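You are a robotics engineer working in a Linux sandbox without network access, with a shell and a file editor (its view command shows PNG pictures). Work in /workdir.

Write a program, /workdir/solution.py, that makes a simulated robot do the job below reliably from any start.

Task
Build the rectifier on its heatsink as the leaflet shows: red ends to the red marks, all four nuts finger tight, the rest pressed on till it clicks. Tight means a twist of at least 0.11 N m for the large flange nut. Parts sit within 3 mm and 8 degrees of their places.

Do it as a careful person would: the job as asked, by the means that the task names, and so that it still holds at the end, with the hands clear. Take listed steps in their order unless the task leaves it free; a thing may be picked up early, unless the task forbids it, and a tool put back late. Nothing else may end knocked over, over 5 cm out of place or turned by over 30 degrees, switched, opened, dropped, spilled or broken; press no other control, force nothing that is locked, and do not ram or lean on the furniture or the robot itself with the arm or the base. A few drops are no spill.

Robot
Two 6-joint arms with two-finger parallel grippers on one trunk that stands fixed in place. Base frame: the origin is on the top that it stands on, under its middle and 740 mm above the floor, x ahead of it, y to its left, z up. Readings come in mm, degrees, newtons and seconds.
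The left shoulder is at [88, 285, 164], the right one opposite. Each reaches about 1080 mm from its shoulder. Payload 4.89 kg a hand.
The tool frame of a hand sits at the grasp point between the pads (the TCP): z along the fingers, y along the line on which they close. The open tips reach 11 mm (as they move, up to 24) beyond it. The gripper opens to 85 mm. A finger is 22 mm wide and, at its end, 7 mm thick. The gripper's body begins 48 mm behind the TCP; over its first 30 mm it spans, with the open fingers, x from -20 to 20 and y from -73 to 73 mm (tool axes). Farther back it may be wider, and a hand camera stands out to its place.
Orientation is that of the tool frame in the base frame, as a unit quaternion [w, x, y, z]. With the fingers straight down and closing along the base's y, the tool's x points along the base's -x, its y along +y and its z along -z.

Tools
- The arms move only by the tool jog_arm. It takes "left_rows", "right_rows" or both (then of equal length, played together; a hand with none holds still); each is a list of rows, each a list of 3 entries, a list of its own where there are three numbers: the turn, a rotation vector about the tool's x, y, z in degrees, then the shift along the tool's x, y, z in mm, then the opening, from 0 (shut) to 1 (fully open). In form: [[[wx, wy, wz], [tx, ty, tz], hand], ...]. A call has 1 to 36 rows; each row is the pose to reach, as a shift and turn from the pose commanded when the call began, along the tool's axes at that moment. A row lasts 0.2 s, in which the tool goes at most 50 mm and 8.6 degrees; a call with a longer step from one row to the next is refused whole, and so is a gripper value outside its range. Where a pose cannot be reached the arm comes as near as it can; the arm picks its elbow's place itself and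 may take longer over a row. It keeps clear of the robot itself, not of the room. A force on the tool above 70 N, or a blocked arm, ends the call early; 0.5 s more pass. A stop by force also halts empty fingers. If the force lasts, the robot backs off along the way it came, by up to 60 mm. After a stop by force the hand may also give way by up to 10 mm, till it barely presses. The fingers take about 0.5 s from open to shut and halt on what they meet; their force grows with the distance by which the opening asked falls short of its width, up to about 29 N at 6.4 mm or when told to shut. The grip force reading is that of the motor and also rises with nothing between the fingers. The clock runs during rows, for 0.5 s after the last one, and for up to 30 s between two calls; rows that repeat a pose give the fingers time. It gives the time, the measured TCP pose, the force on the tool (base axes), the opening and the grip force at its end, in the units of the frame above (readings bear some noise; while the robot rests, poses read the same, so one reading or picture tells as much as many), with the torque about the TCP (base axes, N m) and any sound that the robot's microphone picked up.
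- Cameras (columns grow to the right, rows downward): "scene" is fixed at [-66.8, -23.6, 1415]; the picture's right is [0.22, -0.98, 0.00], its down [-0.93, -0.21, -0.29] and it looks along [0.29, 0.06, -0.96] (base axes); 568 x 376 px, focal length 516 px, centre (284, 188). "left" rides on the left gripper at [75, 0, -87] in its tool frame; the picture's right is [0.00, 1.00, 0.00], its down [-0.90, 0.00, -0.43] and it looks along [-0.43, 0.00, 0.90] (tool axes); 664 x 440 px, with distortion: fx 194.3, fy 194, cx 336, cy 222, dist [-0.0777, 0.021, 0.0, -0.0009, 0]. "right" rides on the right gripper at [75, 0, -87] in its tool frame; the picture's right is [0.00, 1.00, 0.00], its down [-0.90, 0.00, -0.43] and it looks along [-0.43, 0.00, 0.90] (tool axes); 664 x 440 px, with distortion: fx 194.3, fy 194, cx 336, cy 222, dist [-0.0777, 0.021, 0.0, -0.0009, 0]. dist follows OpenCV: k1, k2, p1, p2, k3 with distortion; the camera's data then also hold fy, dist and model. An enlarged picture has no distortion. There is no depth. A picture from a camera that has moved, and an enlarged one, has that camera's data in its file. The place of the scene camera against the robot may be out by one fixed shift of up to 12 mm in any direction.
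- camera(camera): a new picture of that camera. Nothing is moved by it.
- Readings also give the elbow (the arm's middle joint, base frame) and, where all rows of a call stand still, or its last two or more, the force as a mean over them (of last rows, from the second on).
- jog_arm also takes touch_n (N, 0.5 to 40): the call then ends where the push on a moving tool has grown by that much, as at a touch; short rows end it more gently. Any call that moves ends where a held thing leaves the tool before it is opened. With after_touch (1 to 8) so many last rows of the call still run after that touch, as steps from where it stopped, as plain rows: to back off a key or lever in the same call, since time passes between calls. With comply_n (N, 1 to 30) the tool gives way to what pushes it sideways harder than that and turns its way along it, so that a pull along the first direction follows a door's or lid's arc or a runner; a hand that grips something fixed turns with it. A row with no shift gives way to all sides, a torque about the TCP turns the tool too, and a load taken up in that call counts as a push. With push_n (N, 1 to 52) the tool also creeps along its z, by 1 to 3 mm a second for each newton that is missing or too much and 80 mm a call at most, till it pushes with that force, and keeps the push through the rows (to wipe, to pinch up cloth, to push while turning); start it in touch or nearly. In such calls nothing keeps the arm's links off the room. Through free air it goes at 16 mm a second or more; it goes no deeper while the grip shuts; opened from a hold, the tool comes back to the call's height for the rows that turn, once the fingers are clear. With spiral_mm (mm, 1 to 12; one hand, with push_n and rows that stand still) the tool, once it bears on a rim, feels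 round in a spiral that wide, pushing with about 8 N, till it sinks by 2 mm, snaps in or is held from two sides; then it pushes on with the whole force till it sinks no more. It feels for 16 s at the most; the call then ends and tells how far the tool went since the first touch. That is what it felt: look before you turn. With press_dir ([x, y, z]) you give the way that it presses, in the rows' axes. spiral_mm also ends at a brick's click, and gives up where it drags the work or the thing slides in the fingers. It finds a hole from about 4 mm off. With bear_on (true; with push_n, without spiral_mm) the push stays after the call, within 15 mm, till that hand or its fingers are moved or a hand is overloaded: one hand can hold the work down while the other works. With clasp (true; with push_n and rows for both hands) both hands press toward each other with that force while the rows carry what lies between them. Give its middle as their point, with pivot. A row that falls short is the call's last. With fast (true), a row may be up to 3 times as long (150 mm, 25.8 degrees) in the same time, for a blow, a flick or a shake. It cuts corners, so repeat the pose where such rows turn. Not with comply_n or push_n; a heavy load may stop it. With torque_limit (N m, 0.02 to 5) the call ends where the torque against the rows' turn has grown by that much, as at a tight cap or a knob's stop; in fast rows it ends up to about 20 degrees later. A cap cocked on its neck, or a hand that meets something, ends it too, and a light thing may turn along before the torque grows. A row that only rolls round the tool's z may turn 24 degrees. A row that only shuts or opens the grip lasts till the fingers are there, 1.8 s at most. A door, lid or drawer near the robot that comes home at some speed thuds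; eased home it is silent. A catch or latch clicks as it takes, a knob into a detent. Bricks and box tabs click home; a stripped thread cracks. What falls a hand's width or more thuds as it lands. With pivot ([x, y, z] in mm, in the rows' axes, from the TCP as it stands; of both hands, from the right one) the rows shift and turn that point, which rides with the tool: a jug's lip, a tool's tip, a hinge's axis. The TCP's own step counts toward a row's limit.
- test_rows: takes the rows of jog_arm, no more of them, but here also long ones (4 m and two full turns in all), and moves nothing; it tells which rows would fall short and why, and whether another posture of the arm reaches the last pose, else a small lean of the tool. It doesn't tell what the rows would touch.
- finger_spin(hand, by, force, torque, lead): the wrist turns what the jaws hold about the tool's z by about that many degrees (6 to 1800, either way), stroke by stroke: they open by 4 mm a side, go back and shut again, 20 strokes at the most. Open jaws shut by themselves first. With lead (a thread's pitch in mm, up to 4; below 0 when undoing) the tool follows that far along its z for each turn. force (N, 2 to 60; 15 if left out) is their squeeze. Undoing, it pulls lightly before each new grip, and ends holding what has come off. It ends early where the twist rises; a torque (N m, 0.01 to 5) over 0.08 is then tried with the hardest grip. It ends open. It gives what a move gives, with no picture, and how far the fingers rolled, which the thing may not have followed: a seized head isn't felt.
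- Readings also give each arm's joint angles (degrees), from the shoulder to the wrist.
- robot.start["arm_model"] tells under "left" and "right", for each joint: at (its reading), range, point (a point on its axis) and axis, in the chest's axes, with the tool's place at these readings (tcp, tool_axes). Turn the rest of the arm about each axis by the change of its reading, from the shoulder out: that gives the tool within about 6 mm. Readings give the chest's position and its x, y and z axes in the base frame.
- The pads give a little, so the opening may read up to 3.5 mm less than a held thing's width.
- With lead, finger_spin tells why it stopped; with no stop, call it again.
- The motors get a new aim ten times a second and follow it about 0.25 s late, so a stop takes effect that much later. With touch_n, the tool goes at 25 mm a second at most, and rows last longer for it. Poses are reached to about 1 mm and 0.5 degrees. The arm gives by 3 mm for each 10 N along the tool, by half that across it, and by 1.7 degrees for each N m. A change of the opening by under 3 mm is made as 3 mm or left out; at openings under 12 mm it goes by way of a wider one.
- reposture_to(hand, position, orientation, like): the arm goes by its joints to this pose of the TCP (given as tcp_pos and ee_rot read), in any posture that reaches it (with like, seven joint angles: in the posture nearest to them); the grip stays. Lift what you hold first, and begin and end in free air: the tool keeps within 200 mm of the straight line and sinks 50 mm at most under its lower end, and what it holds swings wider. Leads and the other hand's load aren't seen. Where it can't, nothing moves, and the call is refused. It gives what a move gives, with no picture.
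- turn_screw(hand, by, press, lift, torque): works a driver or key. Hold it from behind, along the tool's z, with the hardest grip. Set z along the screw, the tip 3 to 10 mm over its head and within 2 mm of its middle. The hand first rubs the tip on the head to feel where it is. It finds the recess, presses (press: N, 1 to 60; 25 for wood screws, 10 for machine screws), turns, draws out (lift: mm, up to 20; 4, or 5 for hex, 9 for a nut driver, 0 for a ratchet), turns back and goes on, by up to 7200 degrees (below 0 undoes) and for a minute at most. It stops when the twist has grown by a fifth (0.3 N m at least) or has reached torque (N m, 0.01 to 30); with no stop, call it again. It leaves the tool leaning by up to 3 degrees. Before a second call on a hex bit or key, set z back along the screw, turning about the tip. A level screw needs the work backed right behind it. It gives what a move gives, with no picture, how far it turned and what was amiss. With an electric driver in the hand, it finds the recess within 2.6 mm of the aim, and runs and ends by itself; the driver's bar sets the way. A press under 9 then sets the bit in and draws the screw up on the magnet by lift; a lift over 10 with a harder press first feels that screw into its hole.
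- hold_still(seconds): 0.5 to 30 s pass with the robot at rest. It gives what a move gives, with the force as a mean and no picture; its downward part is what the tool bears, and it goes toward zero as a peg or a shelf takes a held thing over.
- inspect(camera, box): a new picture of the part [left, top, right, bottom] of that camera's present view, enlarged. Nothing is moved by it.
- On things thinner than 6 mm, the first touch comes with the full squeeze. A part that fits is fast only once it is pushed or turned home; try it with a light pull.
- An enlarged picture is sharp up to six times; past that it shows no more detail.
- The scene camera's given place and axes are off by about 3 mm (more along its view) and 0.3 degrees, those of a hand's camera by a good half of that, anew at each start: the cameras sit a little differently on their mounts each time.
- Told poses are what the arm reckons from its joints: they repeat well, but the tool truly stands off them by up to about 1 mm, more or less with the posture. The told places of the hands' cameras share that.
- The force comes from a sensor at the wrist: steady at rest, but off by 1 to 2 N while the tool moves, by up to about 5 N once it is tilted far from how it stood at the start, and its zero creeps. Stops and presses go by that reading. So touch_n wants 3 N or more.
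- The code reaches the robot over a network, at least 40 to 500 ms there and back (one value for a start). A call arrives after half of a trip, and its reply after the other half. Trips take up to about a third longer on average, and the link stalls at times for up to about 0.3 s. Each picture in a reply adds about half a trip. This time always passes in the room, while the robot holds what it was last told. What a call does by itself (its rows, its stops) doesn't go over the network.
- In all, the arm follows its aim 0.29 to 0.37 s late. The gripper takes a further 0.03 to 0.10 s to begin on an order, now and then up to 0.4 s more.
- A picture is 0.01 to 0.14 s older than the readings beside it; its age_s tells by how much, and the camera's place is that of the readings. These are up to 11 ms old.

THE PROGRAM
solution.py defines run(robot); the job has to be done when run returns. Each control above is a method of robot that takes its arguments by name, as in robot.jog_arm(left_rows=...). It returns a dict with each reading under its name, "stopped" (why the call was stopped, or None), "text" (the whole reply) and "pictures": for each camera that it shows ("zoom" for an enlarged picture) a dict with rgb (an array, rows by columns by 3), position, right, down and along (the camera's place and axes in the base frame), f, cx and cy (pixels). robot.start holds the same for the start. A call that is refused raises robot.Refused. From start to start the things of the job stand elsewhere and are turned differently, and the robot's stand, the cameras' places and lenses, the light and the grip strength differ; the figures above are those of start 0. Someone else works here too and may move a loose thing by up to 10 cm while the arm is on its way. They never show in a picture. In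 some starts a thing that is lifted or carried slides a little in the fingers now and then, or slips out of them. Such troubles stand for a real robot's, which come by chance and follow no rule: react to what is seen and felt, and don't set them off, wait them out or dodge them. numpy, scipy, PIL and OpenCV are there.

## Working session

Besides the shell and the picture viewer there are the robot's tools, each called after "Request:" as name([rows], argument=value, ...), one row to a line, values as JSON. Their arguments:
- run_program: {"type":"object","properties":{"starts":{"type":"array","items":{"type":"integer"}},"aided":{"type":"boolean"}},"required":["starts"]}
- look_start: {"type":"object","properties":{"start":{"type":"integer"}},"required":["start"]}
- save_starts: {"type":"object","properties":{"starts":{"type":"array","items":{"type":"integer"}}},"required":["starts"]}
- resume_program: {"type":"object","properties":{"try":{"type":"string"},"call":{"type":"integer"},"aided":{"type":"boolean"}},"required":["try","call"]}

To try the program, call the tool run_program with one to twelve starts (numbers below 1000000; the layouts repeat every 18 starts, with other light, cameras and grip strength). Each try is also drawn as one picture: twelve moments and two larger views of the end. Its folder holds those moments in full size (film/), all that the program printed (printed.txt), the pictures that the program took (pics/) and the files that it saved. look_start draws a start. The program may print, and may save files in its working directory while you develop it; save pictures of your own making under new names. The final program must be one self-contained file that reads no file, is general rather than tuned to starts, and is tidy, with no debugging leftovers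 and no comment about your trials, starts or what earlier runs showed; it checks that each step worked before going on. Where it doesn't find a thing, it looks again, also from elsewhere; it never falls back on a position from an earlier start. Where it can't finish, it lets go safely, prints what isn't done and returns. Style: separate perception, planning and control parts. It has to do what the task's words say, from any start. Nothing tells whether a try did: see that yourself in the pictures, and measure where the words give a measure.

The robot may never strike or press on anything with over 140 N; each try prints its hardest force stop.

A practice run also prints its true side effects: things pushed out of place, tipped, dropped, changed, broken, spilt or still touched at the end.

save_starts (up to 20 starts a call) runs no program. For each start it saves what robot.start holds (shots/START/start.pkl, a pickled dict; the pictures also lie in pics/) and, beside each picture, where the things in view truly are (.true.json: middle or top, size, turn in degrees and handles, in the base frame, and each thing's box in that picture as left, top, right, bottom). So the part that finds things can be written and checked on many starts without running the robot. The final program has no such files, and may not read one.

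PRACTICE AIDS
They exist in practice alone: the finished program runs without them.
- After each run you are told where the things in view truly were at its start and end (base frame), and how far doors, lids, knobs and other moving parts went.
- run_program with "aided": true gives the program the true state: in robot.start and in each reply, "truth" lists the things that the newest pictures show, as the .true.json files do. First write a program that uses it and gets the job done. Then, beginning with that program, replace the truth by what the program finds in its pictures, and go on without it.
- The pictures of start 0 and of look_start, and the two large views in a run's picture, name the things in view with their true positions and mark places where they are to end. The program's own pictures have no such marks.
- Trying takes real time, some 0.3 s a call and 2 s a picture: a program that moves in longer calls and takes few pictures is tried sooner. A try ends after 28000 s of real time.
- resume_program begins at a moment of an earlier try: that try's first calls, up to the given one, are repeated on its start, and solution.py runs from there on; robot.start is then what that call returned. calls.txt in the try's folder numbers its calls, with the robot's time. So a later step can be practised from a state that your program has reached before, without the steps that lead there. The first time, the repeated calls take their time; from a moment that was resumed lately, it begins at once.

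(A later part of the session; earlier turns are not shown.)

```bash
cd /workdir && ls runs/018_start1 && cut -c1-260 runs/018_start1/trace.txt | head -150
```

```text
calls.txt
film
film.png
log.pkl
pics
printed.txt
solution.py
states.pkl
trace.txt
[  12.9]   #6 hold_still r 0 {'seconds': 0.5} [275.2, -39.7, 389.9] F [0.0, 0.1, 0.0] w 44.4 
[  12.9]  mount 0 [-0.4, 1.27, -0.7, 0.01, -0.07, 0.05] 0.93
[  16.2]   #9 hold_still r 0 {'seconds': 0.5} [275.2, -39.7, 389.9] F [-0.3, 0.1, 0.1] w 32.5 
[  16.2]  mount 1 [-0.38, 1.19, -1.02, -0.0, -0.08, 0.06] 0.92
[  19.5]   #12 hold_still r 0 {'seconds': 0.5} [275.2, -39.7, 389.9] F [-0.2, 0.1, -0.2] w 20.3 
[  19.5]  mount 2 [-0.38, 1.32, -0.49, 0.02, -0.08, 0.05] 0.91
[  21.8] plan view 3 right [275.2, -39.7, 389.9] 0 [  60. -420.] [540. 420.] 6
[  21.8]  known red0.87@450,381 blac0.86@461,41 modu0.94@164,-39 modu0.83@273,335 rest0.91@412,263 capa0.85@218,-295 sens0.88@160,-272 boot0.93@358,-180 nut0.90@383,-270 nut0.88@477,-224 nut0.80@316,-302 nut0.85@308,171 swit0.69@265,-257 leaflet False unseen 0
[  31.4] plan view 10 right [275.6, 25.7, 390.4] 0 [ -45. -435.] [736. 505.] 12
[  31.4]  known red0.87@450,381 blac0.86@461,41 boot0.93@358,-180 modu0.92@165,-39 modu0.84@273,335 rest0.92@410,260 capa0.86@218,-295 sens0.89@160,-272 nut0.90@384,-270 nut0.90@477,-224 nut0.86@308,171 nut0.79@317,-302 swit0.67@265,-257 leaflet [533.6, 5.53] 
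[  31.4] == attempt first diode module after call 35
[  31.4] move first diode module diode module [273.18, 334.9, 18.03] right park 0 grip 0 open 50 cost 0.8 lean 3 final
[  46.3]  examine 23 diode module [273.18, 334.9, 18.03] (0.84, ([0.52, -0.66, 0.05], [-1.36, -2.55, -1.02]), 'up', [0.0, 0.0, 1.0])
[  46.3] move first diode module diode module [273.71, 334.24, 18.08] right park 0 grip 0 open 50 cost 0.1 lean 0 final
[  49.9]  lying 24 0.72 ([-0.01, -0.18, 0.01], [-0.11, 0.04, -0.01])
[  53.8]   #42 jog_arm r 6 {'touch_n': 7.0} [273.7, 334.2, 30.9] F [-0.3, 0.3, -0.1] w 50.4 
[  57.5]  held 25 0.72 ([-0.18, 0.24, 0.22], [0.07, 0.61, -0.12])
[  61.1]  work 26 0.95 833 ([0.01, -0.58, -0.0], [0.06, -0.05, 0.05]) [315.6, 24.74, 45.68]
[  61.1]  held 27 0.7 ([-0.55, -0.23, -0.02], [-0.01, 0.03, -0.01])
[  63.5]  held 28 0.77 ([0.01, 0.28, 0.08], [-0.03, -0.07, -0.04])
[  63.5]  work 28 0.96 546 ([-0.11, 0.32, 0.13], [0.02, -0.03, 0.01]) [315.49, 25.06, 45.81]
[  74.5]   #53 jog_arm r 3 {'push_n': 28.0, 'spiral_mm': 3} [314.4, -11.8, 76.8] F [-0.4, 0.5, 1.4] w 33.9 stopped in row 3 (right hand): it sank and bears again, or is held from two sides; the com the right tool went since the first touch: [-0.9, -0.7, -1.1] 
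[  77.3] PRINT first diode module: done
[  77.3] == attempt second diode module after call 55
[  77.3] move second diode module diode module [164.55, -39.33, 18.24] right park 0 grip 0 open 50 cost 2.9 lean 0 final
[  81.4]  examine 29 diode module [164.55, -39.33, 18.24] (0.83, ([-0.7, -0.24, -0.28], [-0.07, -0.0, 0.05]), 'up', [-0.0, 0.0, 1.0])
[  81.4] move second diode module diode module [163.85, -39.57, 17.96] right park 0 grip 0 open 50 cost 2.6 lean 0 final
[  84.0]  lying 30 0.78 ([0.06, 0.07, -0.16], [0.01, -0.01, -0.03])
[  88.0]   #61 jog_arm r 6 {'touch_n': 7.0} [163.6, -39.8, 30.0] F [-0.9, 0.1, 0.0] w 50.4 
[  91.7]  held 31 0.72 ([0.5, 0.06, -0.15], [0.07, -0.09, -0.17])
[  96.5]  work 32 0.81 1321 ([-0.29, -1.54, -0.02], [-0.13, 0.0, -0.02]) [315.2, 23.51, 45.78]
[  96.5]  held 33 0.73 ([-0.81, 0.54, 0.34], [0.01, -0.12, -0.01])
[  99.2]  held 34 0.8 ([0.59, -0.08, 0.1], [-0.01, -0.21, 0.01])
[  99.2]  work 34 0.77 887 ([0.1, 0.34, 0.08], [-0.03, -0.0, -0.0]) [315.3, 23.85, 45.86]
[ 110.0]   #72 jog_arm r 3 {'push_n': 28.0, 'spiral_mm': 3} [315.4, 60.0, 76.1] F [0.5, -0.5, -0.2] w 33.9 stopped in row 3 (right hand): it sank and bears again, or is held from two sides; the com the right tool went since the first touch: [0.2, -0.7, -1.3] h
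[ 113.0] PRINT second diode module: done
[ 113.0] == attempt snubber capacitor after call 74
[ 113.0] move snubber capacitor snubber capacitor [218.35, -294.76, 12.89] left park 0 grip 0 open 47 cost 2.5 lean 0 final
[ 125.6]   #78 hold_still l 0 {'seconds': 0.5} [219.3, -296.2, 96.5] F [0.1, 0.7, 0.5] w 44.4 
[ 125.6]  mount 35 [-0.32, -1.41, -1.2, 0.01, -0.02, 0.08] 0.92
[ 128.9]   #81 hold_still l 0 {'seconds': 0.5} [219.3, -296.2, 96.5] F [-0.5, 0.3, 0.3] w 32.5 
[ 128.9]  mount 36 [-0.31, -1.53, -1.61, -0.0, -0.02, 0.08] 0.9
[ 132.2]   #84 hold_still l 0 {'seconds': 0.5} [219.3, -296.2, 96.5] F [0.2, 0.5, 0.0] w 20.3 
[ 132.2]  mount 37 [-0.29, -1.47, -1.21, 0.0, -0.03, 0.07] 0.9
[ 134.2]  examine 38 snubber capacitor [218.35, -294.76, 12.89] (0.86, ([-1.45, 0.15, -0.04], [0.07, -0.25, 0.73]), 'up', [0.0, 0.0, 1.0])
[ 134.2] move snubber capacitor snubber capacitor [216.9, -294.61, 12.85] left park 0 grip 0 open 47 cost 0.6 lean 0 final
[ 137.5]  lying 39 0.71 ([0.07, 0.12, -0.17], [0.03, -0.08, -0.01])
[ 141.2]   #92 jog_arm l 5 {'touch_n': 7.0} [216.4, -294.4, 34.5] F [0.3, 0.4, 0.6] w 47.2 
[ 144.7]  held 40 0.54 ([0.23, 0.54, -0.18], [-0.18, -0.12, -0.01])
[ 150.0]  work 41 0.77 1096 ([-0.45, 1.22, -0.05], [-0.02, -0.0, 0.08]) [314.85, 25.07, 45.81]
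[ 150.0]  held 42 0.64 ([0.06, -0.72, 0.06], [-0.1, 0.01, -0.08])
[ 153.3]  held 43 0.64 ([-0.07, 0.1, 0.0], [0.0, -0.06, 0.07])
[ 153.3]  work 43 0.77 392 ([-0.13, -0.05, 0.01], [-0.04, 0.01, -0.07]) [314.72, 25.02, 45.83]
[ 166.4]   #103 jog_arm l 3 {'push_n': 28.0, 'spiral_mm': 3} [278.9, 104.5, 80.8] F [0.4, 0.2, 2.4] w 30.8 stopped in row 3 (left hand): it sank and bears again, or is held from two sides; the comm the left tool went since the first touch: [0.3, 1.4, -5.9] hea
[ 169.2] PRINT snubber capacitor: done
[ 169.2] == attempt thermal switch after call 105
[ 169.2] move thermal switch thermal switch [264.91, -257.16, 9.65] left park 0 grip 5 open 32 cost 0.2 lean 0 final
[ 173.3]  examine 44 thermal switch [264.91, -257.16, 9.65] (0.8, ([-1.17, 0.51, 0.02], [-0.04, 0.03, 0.26]), 'up', [-0.0, -0.0, 1.0])
[ 173.3] move thermal switch thermal switch [263.73, -256.64, 9.67] left park 0 grip 5 open 32 cost 0.2 lean 0 final
[ 175.4]  lying 45 0.79 ([0.1, 0.24, 0.08], [-0.04, -0.0, 0.0])
[ 179.1]   #111 jog_arm l 5 {'touch_n': 7.0} [263.4, -256.2, 33.8] F [0.2, 0.5, 0.1] w 31.8 
[ 182.5]  held 46 0.76 ([-0.24, -0.01, 0.02], [0.04, -0.54, -0.03])
[ 186.9]  work 47 0.81 1912 ([-0.19, 0.69, -0.08], [0.13, 0.0, -0.05]) [314.53, 25.72, 45.74]
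[ 186.9]  held 48 0.75 ([-0.09, 0.05, 0.64], [0.02, -0.22, -0.01])
[ 189.5]  held 49 0.77 ([-0.12, 0.27, 0.22], [0.11, 0.03, -0.01])
[ 189.5]  work 49 0.82 280 ([-0.16, 0.09, -0.5], [0.08, 0.07, -0.03]) [314.37, 25.81, 45.24]
[ 201.9]   #122 jog_arm l 3 {'push_n': 28.0, 'spiral_mm': 3} [348.7, -53.7, 75.9] F [1.1, 1.0, 0.4] w 16.1 stopped in row 3 (left hand): it sank and bears again, or is held from two sides; the comm the left tool went since the first touch: [-0.5, -1.4, -4.7] h
[ 204.9] PRINT thermal switch: done
[ 204.9] == attempt red link after call 124
[ 204.9] move red link red sleeved link [450.41, 381.1, 21.18] left park 0 grip 0 open 19 cost 1.3 lean 0 final
[ 208.9]  examine 50 red sleeved link [450.41, 381.1, 21.18] (0.78, ([-0.28, -0.54, -0.1], [-0.08, 0.17, 0.03]), 'up', [0.0, 0.0, 1.0])
[ 208.9] move red link red sleeved link [450.13, 380.57, 21.09] left park 0 grip 0 open 19 cost 0.6 lean 0 final
[ 211.2]  lying 51 0.92 ([-0.32, 0.36, 0.09], [-0.13, 0.02, -0.01])
[ 215.3]   #130 jog_arm l 7 {'touch_n': 7.0} [385.8, 364.3, 45.2] F [0.3, 0.2, 0.9] w 18.5 
[ 218.3] PRINT red link: the part has left the fingers
[ 218.3] == attempt red link after call 132
[ 222.4] plan view 52 left [384.0, 25.1, 390.0] 0 [ 116. -355.] [576. 506.] 8
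[ 222.4]  known blac0.86@461,41 boot0.93@358,-180 nut0.90@384,-270 nut0.90@477,-224 red0.86@428,375 rest0.93@410,260 sens0.87@160,-272 nut0.80@317,-301 nut0.93@308,171 leaflet [533.6, 5.53] unseen 0.23
[ 222.4] move red link red sleeved link [427.73, 375.03, 21.17] left park 0 grip 0 open 19 cost 1.5 lean 0 final
[ 233.2]  examine 61 red sleeved link [427.73, 375.03, 21.17] (0.85, ([0.51, 0.19, -0.04], [-0.07, 0.11, 0.06]), 'up', [0.0, 0.0, 1.0])
[ 233.2] move red link red sleeved link [428.25, 375.23, 21.13] left park 0 grip 0 open 19 cost 0.6 lean 0 final
[ 235.6]  lying 62 0.79 ([-0.29, -0.05, 0.07], [-0.11, 0.06, -0.11])
[ 239.7]   #148 jog_arm l 7 {'touch_n': 7.0} [363.7, 358.2, 45.2] F [0.0, 0.3, 0.1] w 19.2 
[ 242.7]  held 63 0.91 ([0.12, -0.14, 0.57], [0.04, -0.16, -0.19])
[ 247.1]  work 64 0.73 1889 ([0.05, -0.48, 0.4], [0.07, 0.0, 0.02]) [314.41, 25.33, 45.64]
[ 247.1]  held 65 0.87 ([-0.34, 0.99, -0.28], [0.12, -0.13, 0.02])
[ 249.6]  held 66 0.91 ([0.26, -0.44, 0.36], [0.26, -0.11, 0.12])
[ 249.6]  work 66 0.73 1588 ([0.01, -0.14, -0.21], [-0.01, 0.03, 0.02]) [314.42, 25.19, 45.43]
[ 254.5]   #158 jog_arm l 10 {'touch_n': 4.0} [294.8, -60.5, 116.7] F [0.5, 0.2, -0.6] w 2.8 stopped in row 10 (left hand): the force on the tool changed by as much as was asked; the 
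[ 257.5]  work 67 0.65 2257 ([0.06, -0.2, 0.29], [0.01, -0.01, -0.02]) [314.48, 24.99, 45.72]
[ 257.5]  placed 67 0.85 ([-0.21, 0.06, 0.47], [-0.12, -0.1, 0.3])
[ 257.5] PRINT red link: done
[ 257.5] == attempt black link after call 161
[ 257.5] move black link black sleeved link [461.02, 41.27, 21.18] left park 0 grip 0 open 19 cost 1.8 lean 0 final
[ 261.3]  examine 68 black sleeved link [461.02, 41.27, 21.18] (0.79, ([-1.16, -0.47, -0.19], [-0.11, -0.11, -0.12]), 'up', [0.0, 0.0, 1.0])
[ 261.3] move black link black sleeved link [459.86, 40.8, 20.99] left park 0 grip 0 open 19 cost 1.7 lean 0 final
[ 265.0]  lying 69 0.87 ([-0.13, 0.04, -0.05], [0.07, 0.02, -0.0])
[ 269.1]   #168 jog_arm l 7 {'touch_n': 7.0} [501.1, -11.8, 44.5] F [0.0, 0.2, 0.3] w 18.9 
[ 272.1]  held 70 0.95 ([0.4, 0.36, 0.48], [0.46, -0.06, 0.04])
[ 281.3]  work 71 0.75 1652 ([0.54, -0.16, -0.03], [-0.1, 0.02, 0.06]) [315.01, 24.82, 45.69]
[ 281.3]  held 72 0.83 ([-0.07, -0.73, 0.1], [-0.08, -0.07, -0.06])
[ 284.1]  held 73 0.89 ([-0.1, 0.07, -0.17], [-0.22, -0.1, -0.16])
[ 284.1]  work 73 0.8 1479 ([0.16, 0.0, 0.23], [0.02, -0.0, 0.02]) [315.18, 24.82, 45.93]
[ 289.0]   #179 jog_arm l 10 {'touch_n': 4.0} [334.6, 109.8, 116.4] F [0.1, 1.1, 0.6] w 2.8 stopped in row 10 (left hand): the force on the tool changed by as much as was asked; the 
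[ 292.0]  work 74 0.67 2159 ([-0.17, 0.09, 0.0], [-0.06, -0.06, -0.03]) [315.01, 24.91, 45.93]
[ 292.0]  placed 74 0.8 ([-0.06, -0.17, 0.22], [0.04, 0.25, 0.18])
[ 292.0] PRINT black link: done
[ 292.0] == attempt nut 1 after call 182
[ 292.0] move nut 1 large flange nut [477.22, -223.72, 5.5] left park 0 grip 5 open 31 cost 0.8 lean 0 final
[ 297.1]  examine 75 large flange nut [477.22, -223.72, 5.5] (0.89, ([-1.03, 0.14, -0.03], [-0.03, 0.04, 5.07]), 'up', [-0.0, 0.0, 1.0])
[ 297.1] move nut 1 large flange nut [476.19, -223.58, 5.47] left park 0 grip 5 open 31 cost 0.2 lean 0 final
[ 300.3]  lying 76 0.9 ([-0.14, 0.12, -0.14], [-0.03, -0.0, 0.35])
[ 303.8]   #189 jog_arm l 4 {'touch_n': 7.0} [475.8, -223.0, 28.1] F [0.9, 0.1, 0.4] w 30.8 
[ 306.8]  held 77 0.91 ([-0.47, -0.2, 0.21], [-0.09, -0.24, -0.05])
[ 310.4]  work 78 0.8 2088 ([-0.47, 0.12, -0.13], [-0.06, 0.01, 0.03]) [314.54, 25.02, 45.8]
[ 310.4]  held 79 0.95 ([-0.02, 0.09, 0.34], [0.02, -0.16, -0.08])
[ 313.2]  held 80 0.9 ([-0.27, 0.27, -0.2], [0.0, 0.05, -0.04])
[ 313.2]  work 80 0.76 583 ([0.09, 0.09, -0.14], [0.04, -0.03, -0.12]) [314.63, 25.12, 45.66]
[ 317.3]   #199 jog_arm l 7 {'touch_n': 4.0} [294.5, -10.5, 110.6] F [0.4, 0.2, 1.2] w 14.7 stopped in row 6 (left hand): the force on the tool changed by as much as was asked; the c
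[ 319.1]   #200 jog_arm l 4 {'push_n': 4.0} [294.5, -10.5, 110.6] F [0.1, 0.9, 3.1] w 14.7 
[ 381.7]   #201 finger_spin l 0 {'by': 1800, 'force': 15, 'torque': 0.18, 'lead': 1.25} [295.5, -11.5, 106.3] F [0.1, 0.5, 0.1] w 22.8  fingers rolled: 1040.0 strokes: 7
[ 441.9]   #202 finger_spin l 0 {'by': 1800, 'force': 15, 'torque': 0.18, 'lead': 1.25} [293.8, -10.7, 103.5] F [0.5, 0.8, -0.2] w 24.1  fingers rolled: 900.0 strokes: 6
[ 465.9]   #203 finger_spin l 0 {'by': 1227.5999999999995, 'force': 15, 'torque': 0.18, 'lead': 1.25} [294.2, -10.8, 103.1] F [0.0, 0.1, -0.2] w 23.1 the twist at the wrist rose to the torque asked for fingers rolled: 103.0 strokes: 3
[ 467.2]  work 81 0.64 842 ([-0.21, 0.05, 0.01], [0.03, -0.01, 0.09]) [314.42, 25.17, 45.66]
[ 467.2]  placed 81 0.93 ([-0.04, 0.18, 0.33], [-0.19, 0.08, 34.74])
[ 467.2] PRINT nut 1: done
[ 467.2] == attempt nut 2 after call 205
[ 467.2] move nut 2 large flange nut [384.12, -270.03, 5.5] left park 0 grip 0 open 31 cost 0.1 lean 0 final
[ 471.5]  examine 82 large flange nut [384.12, -270.03, 5.5] (0.87, ([-1.14, 0.48, -0.05], [-0.06, 0.02, 6.77]), 'up', [-0.0, -0.0, 1.0])
[ 471.5] move nut 2 large flange nut [382.98, -269.56, 5.45] left park 0 grip 0 open 31 cost 0.1 lean 0 final
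[ 474.7]  lying 83 0.91 ([-0.21, -0.11, -0.02], [-0.04, -0.02, -0.89])
[ 478.3]   #212 jog_arm l 4 {'touch_n': 7.0} [383.2, -269.6, 28.3] F [0.5, 0.5, -0.1] w 31.1 
[ 481.3]  held 84 0.94 ([-0.17, -0.14, 0.24], [-0.13, -0.17, 0.08])
[ 485.2]  work 85 0.81 2385 ([0.28, -0.05, -0.14], [-0.04, 0.0, 0.15]) [314.7, 25.12, 45.52]
[ 485.2]  held 86 0.96 ([-0.49, -0.01, -0.06], [-0.07, -0.04, 0.06])
[ 488.1]  held 87 0.93 ([0.51, 0.18, 0.26], [0.05, 0.01, -0.0])
[ 488.1]  work 87 0.78 457 ([-0.51, -0.26, -0.12], [0.02, -0.1, 0.05]) [314.19, 24.86, 45.4]
[ 492.2]   #222 jog_arm l 7 {'touch_n': 4.0} [334.3, 61.5, 110.7] F [0.8, -0.3, 0.0] w 12.9 stopped in row 6 (left hand): the force on the tool changed by as much as was asked; the c
[ 494.0]   #223 jog_arm l 4 {'push_n': 4.0} [334.3, 61.5, 110.7] F [0.0, 0.6, 3.4] w 12.9 
[ 556.3]   #224 finger_spin l 0 {'by': 1800, 'force': 15, 'torque': 0.18, 'lead': 1.25} [334.5, 61.1, 105.8] F [0.0, 0.6, 0.0] w 20.3  fingers rolled: 1060.0 strokes: 7
[ 616.5]   #225 finger_spin l 0 {'by': 1800, 'force': 15, 'torque': 0.18, 'lead': 1.25} [334.5, 61.0, 103.0] F [0.7, 0.4, -0.1] w 21.3  fingers rolled: 900.0 strokes: 6
[ 647.1]   #226 finger_spin l 0 {'by': 1207.5999999999995, 'force': 15, 'torque': 0.18, 'lead': 1.25} [334.8, 61.2, 102.7] F [0.6, 0.3, 0.6] w 20.3 the twist at the wrist rose to the torque asked for fingers rolled: 79.0 strokes: 4
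[ 648.7]  work 88 0.57 847 ([0.19, 0.62, 0.28], [-0.03, -0.05, -0.18]) [314.38, 25.48, 45.68]
[ 648.7]  placed 88 0.92 ([0.18, 0.06, 0.21], [-0.09, 0.25, 33.33])
[ 648.7] PRINT nut 2: done
[ 648.7] == attempt nut 3 after call 228
[ 648.7] move nut 3 large flange nut [316.98, -301.27, 5.5] left park 0 grip 4 open 31 cost 0.3 lean 0 final
[ 653.8]  examine 89 large flange nut [316.98, -301.27, 5.5] (0.9, ([-0.98, -0.23, -0.01], [-0.0, -0.0, -11.09]), 'up', [0.0, 0.0, 1.0])
[ 653.8] move nut 3 large flange nut [316.0, -301.5, 5.49] left park 0 grip 5 open 31 cost 0.3 lean 0 final
[ 657.5]  lying 90 0.93 ([-0.15, 0.15, -0.13], [-0.02, 0.01, -0.0])
```

View /workdir/runs/018_start1/film.png

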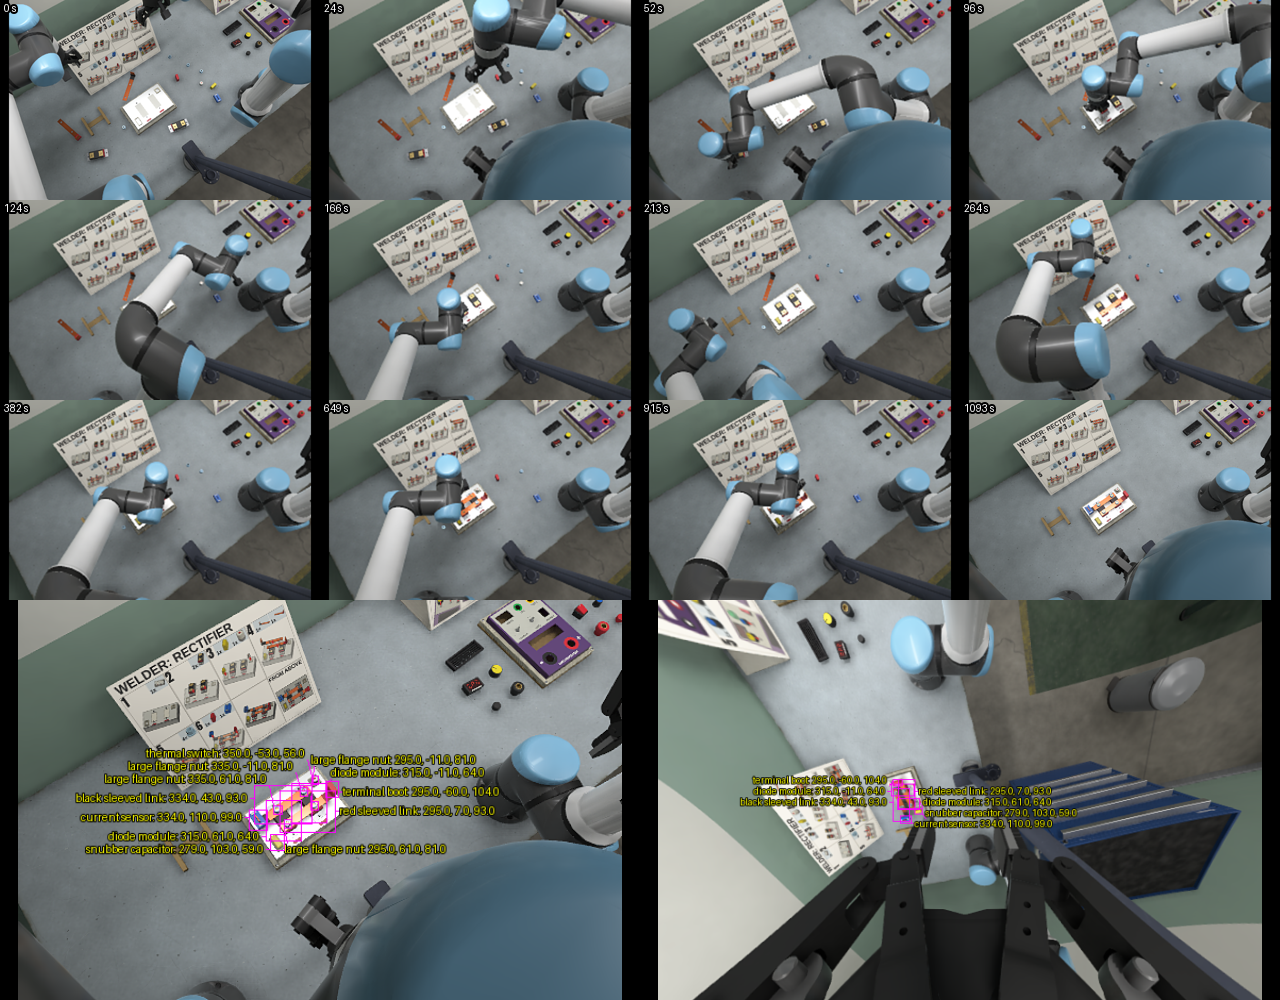

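```bash
cd /workdir && cut -c1-330 runs/018_start1/trace.txt | tail -38; grep -n "^13[0-4]" runs/018_start1/calls.txt | cut -c1-400; cat runs/018_start1/printed.txt | head
```

```text
[ 844.4]  work 99 0.82 2265 ([-0.07, -0.07, 0.38], [-0.02, 0.01, 0.09]) [314.37, 25.63, 45.5]
[ 844.4]  held 100 0.85 ([0.06, 0.04, 1.01], [-0.01, 0.2, 0.02])
[ 847.3]  held 101 0.92 ([-0.35, 0.26, 0.62], [0.06, 0.16, -0.04])
[ 847.3]  work 101 0.75 366 ([-0.23, 0.33, 0.05], [0.05, -0.07, 0.09]) [314.15, 25.97, 45.55]
[ 851.4]   #268 jog_arm l 7 {'touch_n': 4.0} [333.9, -10.1, 113.3] F [0.1, 0.6, 0.8] w 12.9 stopped in row 6 (left hand): the force on the tool changed by as much as was asked; the c
[ 853.2]   #269 jog_arm l 4 {'push_n': 4.0} [333.9, -10.1, 113.3] F [-0.3, 1.3, 2.9] w 12.9 
[ 915.5]   #270 finger_spin l 0 {'by': 1800, 'force': 15, 'torque': 0.18, 'lead': 1.25} [334.5, -10.1, 109.2] F [0.0, 0.3, -0.1] w 20.3  fingers rolled: 1060.0 strokes: 7
[ 975.3]   #271 finger_spin l 0 {'by': 1800, 'force': 15, 'torque': 0.18, 'lead': 1.25} [334.3, -10.0, 105.2] F [0.6, 0.5, -0.1] w 21.3  fingers rolled: 900.0 strokes: 6
[1015.4]   #272 finger_spin l 0 {'by': 1207.5999999999995, 'force': 15, 'torque': 0.18, 'lead': 1.25} [335.1, -10.3, 104.4] F [1.0, 0.9, 0.1] w 20.6 the twist at the wrist rose to the torque asked for fingers rolled: 136.0 strokes: 6
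[1016.8]  work 102 0.67 840 ([0.25, -0.43, -0.1], [0.07, -0.14, -0.08]) [314.4, 25.54, 45.46]
[1016.8]  placed 102 0.9 ([0.24, -0.06, 0.14], [-0.26, 0.44, 32.56])
[1016.8] PRINT nut 4: done
[1016.8] == attempt terminal boot after call 274
[1016.8] move terminal boot terminal boot [357.95, -179.55, 13.75] left park 0 grip 0 open 44 cost 0.7 lean 0 final
[1021.2]  examine 103 terminal boot [357.95, -179.55, 13.75] (0.94, ([-0.82, 1.13, 0.18], [-0.15, 0.03, -0.23]), 'up', [0.0, 0.0, 1.0])
[1021.2] move terminal boot terminal boot [357.13, -178.43, 13.93] left park 0 grip 0 open 44 cost 0.3 lean 0 final
[1024.3]  lying 104 0.89 ([-0.0, 0.25, 0.21], [-0.09, 0.01, 0.06])
[1028.2]   #281 jog_arm l 6 {'touch_n': 7.0} [357.1, -178.0, 33.1] F [0.4, 0.4, 0.5] w 43.8 
[1031.7]  held 105 0.79 ([-0.2, -0.14, 0.04], [0.2, 0.23, -0.26])
[1034.7]  work 106 0.85 1852 ([-0.1, 0.4, -0.0], [-0.04, 0.1, -0.13]) [314.29, 25.94, 45.45]
[1034.7]  held 107 0.84 ([0.02, -0.23, 0.4], [0.16, 0.06, 0.04])
[1037.4]  held 108 0.94 ([0.02, 0.14, 0.08], [-0.04, 0.03, 0.03])
[1037.4]  work 108 0.85 440 ([0.21, 0.05, -0.15], [0.08, 0.17, 0.08]) [314.49, 25.99, 45.3]
[1049.9]   #292 jog_arm l 3 {'push_n': 28.0, 'spiral_mm': 3} [294.5, -58.2, 122.9] F [-0.3, 0.5, 1.6] w 28.0 stopped in row 3 (left hand): it sank and bears again, or is held from two sides; the comm the left tool went since the first touch: [-0.6, 0.3, -1.0] heard: snap
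[1053.0] PRINT terminal boot: done
[1053.0] == attempt current sensor after call 294
[1053.0] move current sensor current sensor [160.02, -272.14, 8.5] left park 0 grip 0 open 54 cost 0.4 lean 0 final
[1055.6]  examine 109 current sensor [160.02, -272.14, 8.5] (0.94, ([-0.82, 0.24, -0.11], [-0.07, -0.02, 0.16]), 'up', [-0.0, 0.0, 1.0])
[1055.6] move current sensor current sensor [159.21, -271.9, 8.39] left park 0 grip 0 open 54 cost 0.3 lean 0 final
[1057.8]  lying 110 0.87 ([-0.46, 0.0, -0.4], [-0.0, -0.02, 0.02])
[1061.5]   #300 jog_arm l 5 {'touch_n': 7.0} [159.1, -271.8, 25.6] F [0.3, 0.6, 0.8] w 53.9 
[1065.2]  held 111 0.68 ([0.04, -0.19, -0.29], [-0.06, 0.1, -0.11])
[1070.5]  work 112 0.76 1400 ([0.23, -0.33, 0.38], [-0.11, -0.16, -0.11]) [314.74, 25.66, 45.68]
[1070.5]  held 113 0.72 ([-0.31, 0.01, 0.03], [0.11, 0.05, 0.06])
[1073.2]  held 114 0.72 ([0.23, 0.53, 0.22], [0.11, -0.01, 0.11])
[1073.2]  work 114 0.78 978 ([0.05, 0.09, 0.06], [-0.01, -0.1, -0.01]) [314.79, 25.74, 45.73]
[1086.0]   #311 jog_arm l 3 {'push_n': 28.0, 'spiral_mm': 3} [333.8, 111.2, 116.0] F [0.2, 0.7, 1.2] w 38.1 stopped in row 3 (left hand): it sank and bears again, or is held from two sides; the comm the left tool went since the first touch: [-0.2, 0.3, -1.1] heard: snap
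[1088.8] PRINT current sensor: done
130:130 215.3 s jog_arm
131:131 216.7 s jog_arm
132:132 218.3 s jog_arm
133:133 222.4 s jog_arm
134:134 222.8 s camera
[218] red link: the part has left the fingers
```

```bash
cd /workdir && for s in 2 10 3; do echo ---- $s; grep -E "finger_spin|push_n': 28|push_n': 40|PRINT.*[^e]$|slid" runs/018_start$s/trace.txt | sed -e 's/stopped in row 3 (.* hand): //' -e "s/{'by.*lead': 1.25}//" | cut -c1-290; done
```

```text
---- 2
[  81.0]   #52 jog_arm r 3 {'push_n': 28.0, 'spiral_mm': 3} [314.8, -10.4, 76.6] F [-1.3, -1.0, 1.7] w 33.9 it sank and bears again, or is held from two sides; the com the right tool went since the first touch: [-0.5, 0.3, -1.1] heard: snap
[ 151.3]   #93 jog_arm l 3 {'push_n': 28.0, 'spiral_mm': 3} [313.8, 61.6, 74.0] F [-0.6, 0.2, 0.9] w 33.9 it sank and bears again, or is held from two sides; the comm the left tool went since the first touch: [-0.5, 0.3, -1.1] heard: snap
[ 212.6]   #132 jog_arm l 3 {'push_n': 28.0, 'spiral_mm': 3} [278.6, 104.2, 80.3] F [0.7, -1.1, 1.7] w 30.7 it sank and bears again, or is held from two sides; the comm the left tool went since the first touch: [0.1, 0.0, -5.6] heard: snap
[ 273.8]   #171 jog_arm l 3 {'push_n': 28.0, 'spiral_mm': 3} [348.6, -51.0, 78.8] F [0.8, -1.0, 0.1] w 16.0 it sank and bears again, or is held from two sides; the comm the left tool went since the first touch: [1.0, 0.8, -1.2] heard: snap
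[ 499.7]   #283 finger_spin l 0  [295.0, -10.9, 105.9] F [0.1, -0.5, 0.3] w 21.1  fingers rolled: 1040.0 strokes: 7
[ 576.3]   #284 finger_spin l 0  [294.3, -10.3, 102.9] F [0.2, 0.4, 0.8] w 20.0 the twist at the wrist rose to the torque asked for fingers rolled: 972.0 strokes: 8
[ 668.3]   #305 finger_spin l 0  [335.2, 61.2, 105.7] F [0.0, -0.1, 0.4] w 20.0  fingers rolled: 1060.0 strokes: 7
[ 729.2]   #306 finger_spin l 0  [334.9, 61.1, 102.1] F [0.4, -0.1, -0.2] w 20.0  fingers rolled: 900.0 strokes: 6
[ 751.8]   #307 finger_spin l 0  [334.9, 60.9, 101.6] F [-0.3, -0.2, 0.1] w 20.0 the twist at the wrist rose to the torque asked for fingers rolled: 80.0 strokes: 3
[ 843.8]   #327 finger_spin l 0  [295.5, 61.3, 106.5] F [0.8, -0.2, 0.0] w 20.0  fingers rolled: 1060.0 strokes: 7
[ 904.0]   #328 finger_spin l 0  [295.2, 61.4, 102.4] F [0.6, 0.3, 0.3] w 21.1  fingers rolled: 900.0 strokes: 6
[ 926.6]   #329 finger_spin l 0  [294.5, 61.3, 101.6] F [0.0, -0.6, 0.1] w 20.0 the twist at the wrist rose to the torque asked for fingers rolled: 61.0 strokes: 3
[1016.9]   #349 finger_spin l 0  [334.1, -10.9, 107.7] F [0.1, -0.4, -0.5] w 22.7  fingers rolled: 1060.0 strokes: 7
[1077.3]   #350 finger_spin l 0  [335.0, -10.9, 103.8] F [-0.2, -0.2, -0.1] w 22.7  fingers rolled: 900.0 strokes: 6
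[1101.1]   #351 finger_spin l 0  [334.7, -10.9, 103.3] F [-0.4, -0.1, -0.6] w 23.2 the twist at the wrist rose to the torque asked for fingers rolled: 103.0 strokes: 3
[1139.3]   #371 jog_arm l 3 {'push_n': 28.0, 'spiral_mm': 3} [295.6, -60.2, 123.6] F [-1.2, -0.5, 1.4] w 28.0 it sank and bears again, or is held from two sides; the comm the left tool went since the first touch: [0.5, -0.8, -1.0] heard: snap
[1178.1]   #390 jog_arm l 3 {'push_n': 28.0, 'spiral_mm': 3} [334.1, 110.5, 118.9] F [1.2, 0.3, 0.5] w 38.1 it sank and bears again, or is held from two sides; the comm the left tool went since the first touch: [-0.6, 0.8, -1.0] heard: snap
---- 10
[  74.2]   #53 jog_arm r 3 {'push_n': 28.0, 'spiral_mm': 3} [313.7, -11.9, 76.5] F [2.2, 1.9, -1.6] w 34.0 it sank and bears again, or is held from two sides; the com the right tool went since the first touch: [-0.6, -1.2, -1.2] heard: snap
[ 127.4]   #84 jog_arm l 3 {'push_n': 28.0, 'spiral_mm': 3} [314.1, 60.6, 76.2] F [-0.4, -0.1, 2.2] w 34.0 it sank and bears again, or is held from two sides; the comm the left tool went since the first touch: [-0.1, -0.1, -1.3] heard: snap
[ 159.9]   #103 jog_arm l 3 {'push_n': 28.0, 'spiral_mm': 3} [278.6, 103.6, 80.8] F [-0.2, 0.2, 2.3] w 30.9 it sank and bears again, or is held from two sides; the comm the left tool went since the first touch: [-0.2, -0.1, -6.4] heard: snap
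[ 192.5]   #123 jog_arm l 3 {'push_n': 28.0, 'spiral_mm': 3} [349.6, -53.6, 76.4] F [0.3, -0.3, 1.9] w 16.0 it sank and bears again, or is held from two sides; the comm the left tool went since the first touch: [0.2, -0.9, -4.1] heard: snap
[ 345.4]   #183 finger_spin r 0  [294.4, -12.3, 105.6] F [-0.8, 0.2, -0.4] w 24.1  fingers rolled: 1040.0 strokes: 7
[ 422.4]   #184 finger_spin r 0  [294.2, -11.4, 100.7] F [-0.4, 0.6, -1.0] w 23.1 the twist at the wrist rose to the torque asked for fingers rolled: 998.0 strokes: 8
[ 510.7]   #205 finger_spin r 0  [334.4, 60.4, 106.6] F [-0.3, 1.0, -0.3] w 24.1  fingers rolled: 1060.0 strokes: 7
[ 586.8]   #206 finger_spin r 0  [334.6, 60.5, 101.4] F [-1.2, 0.2, -0.4] w 23.1 the twist at the wrist rose to the torque asked for fingers rolled: 997.0 strokes: 8
[ 677.9]   #227 finger_spin r 0  [294.4, 60.5, 107.6] F [-0.9, 0.5, 0.4] w 20.4  fingers rolled: 1060.0 strokes: 7
[ 753.7]   #228 finger_spin r 0  [293.9, 60.1, 102.8] F [-1.8, 0.2, -0.3] w 20.4 the twist at the wrist rose to the torque asked for fingers rolled: 946.0 strokes: 8
[ 842.8]   #249 finger_spin r 0  [334.1, -11.4, 107.0] F [-1.2, 0.3, -0.8] w 21.1  fingers rolled: 1040.0 strokes: 7
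[ 918.8]   #250 finger_spin r 0  [333.5, -11.4, 102.8] F [-0.9, 0.5, 0.7] w 20.4 the twist at the wrist rose to the torque asked for fingers rolled: 972.0 strokes: 8
[ 936.1] PRINT terminal boot: the terminal boot has slid in the fingers
[ 975.5]   #286 jog_arm r 3 {'push_n': 28.0, 'spiral_mm': 3} [293.4, -62.2, 124.4] F [-0.5, 1.4, 1.3] w 27.9 it sank and bears again, or is held from two sides; the com the right tool went since the first touch: [-0.4, -0.3, -1.1] heard: snap
[1013.2]   #305 jog_arm r 3 {'push_n': 28.0, 'spiral_mm': 3} [335.0, 109.9, 115.6] F [-1.2, 0.3, 1.1] w 38.1 it sank and bears again, or is held from two sides; the com the right tool went since the first touch: [0.4, 1.2, -1.0] heard: snap
---- 3
[  60.4]   #53 jog_arm r 3 {'push_n': 28.0, 'spiral_mm': 3} [315.5, -111.1, 76.3] F [0.3, -0.2, 1.6] w 33.9 it sank and bears again, or is held from two sides; the com the right tool went since the first touch: [-0.5, 0.5, -1.0] heard: snap
[ 110.8]   #86 jog_arm r 3 {'push_n': 28.0, 'spiral_mm': 3} [313.9, -40.1, 76.9] F [0.4, 0.5, 0.2] w 33.9 it sank and bears again, or is held from two sides; the com the right tool went since the first touch: [-0.2, -1.1, -1.1] heard: snap
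[ 141.9]   #106 jog_arm r 3 {'push_n': 28.0, 'spiral_mm': 3} [278.3, -2.8, 81.7] F [0.6, -0.9, 2.3] w 30.7 it sank and bears again, or is held from two sides; the com the right tool went since the first touch: [0.0, -0.3, -5.6] heard: snap
[ 168.0]   #125 jog_arm r 3 {'push_n': 28.0, 'spiral_mm': 3} [349.0, -152.4, 79.6] F [0.5, -0.3, 1.3] w 15.7 it sank and bears again, or is held from two sides; the com the right tool went since the first touch: [-0.7, 1.4, -1.0] heard: snap
[ 296.8]   #183 finger_spin r 0  [294.1, -111.1, 107.0] F [0.6, -0.2, -0.2] w 22.9  fingers rolled: 1050.0 strokes: 7
[ 356.6]   #184 finger_spin r 0  [294.2, -111.5, 103.0] F [1.0, -0.3, 0.2] w 22.9  fingers rolled: 900.0 strokes: 6
[ 378.9]   #185 finger_spin r 0  [294.0, -111.0, 102.6] F [0.4, 0.1, -0.2] w 23.2 the twist at the wrist rose to the torque asked for fingers rolled: 80.0 strokes: 3
[ 461.4]   #205 finger_spin r 0  [334.5, -39.3, 107.0] F [-0.3, -0.4, -0.3] w 20.0  fingers rolled: 1040.0 strokes: 7
[ 521.5]   #206 finger_spin r 0  [334.2, -39.3, 102.7] F [0.1, -0.6, -0.7] w 20.0  fingers rolled: 900.0 strokes: 6
[ 543.1]   #207 finger_spin r 0  [334.2, -39.3, 102.2] F [-0.9, -0.6, 0.2] w 20.0 the twist at the wrist rose to the torque asked for fingers rolled: 80.0 strokes: 3
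[ 629.7]   #228 finger_spin r 0  [294.2, -40.0, 105.8] F [-0.4, -0.5, -0.2] w 22.9  fingers rolled: 1040.0 strokes: 7
[ 690.7]   #229 finger_spin r 0  [294.3, -40.1, 101.5] F [0.0, -0.7, -0.4] w 22.9  fingers rolled: 900.0 strokes: 6
[ 713.6]   #230 finger_spin r 0  [294.3, -40.1, 101.2] F [0.5, -0.7, -0.9] w 23.2 the twist at the wrist rose to the torque asked for fingers rolled: 80.0 strokes: 3
[ 799.1]   #251 finger_spin r 0  [334.4, -111.8, 105.6] F [-0.6, -0.3, -0.1] w 22.9  fingers rolled: 1050.0 strokes: 7
[ 875.7]   #252 finger_spin r 0  [334.1, -112.1, 101.1] F [0.9, -1.0, -0.3] w 23.2 the twist at the wrist rose to the torque asked for fingers rolled: 972.0 strokes: 8
[ 903.8]   #271 jog_arm r 3 {'push_n': 28.0, 'spiral_mm': 3} [294.6, -161.7, 123.4] F [0.5, -0.9, 1.1] w 28.1 it sank and bears again, or is held from two sides; the com the right tool went since the first touch: [-0.5, 0.2, -1.0] heard: snap
[ 934.0]   #290 jog_arm r 3 {'push_n': 28.0, 'spiral_mm': 3} [333.4, 8.8, 117.9] F [-0.5, 0.2, 0.7] w 22.0 it sank and bears again, or is held from two sides; the com the right tool went since the first touch: [-0.5, -0.2, -1.0] heard: snap
```

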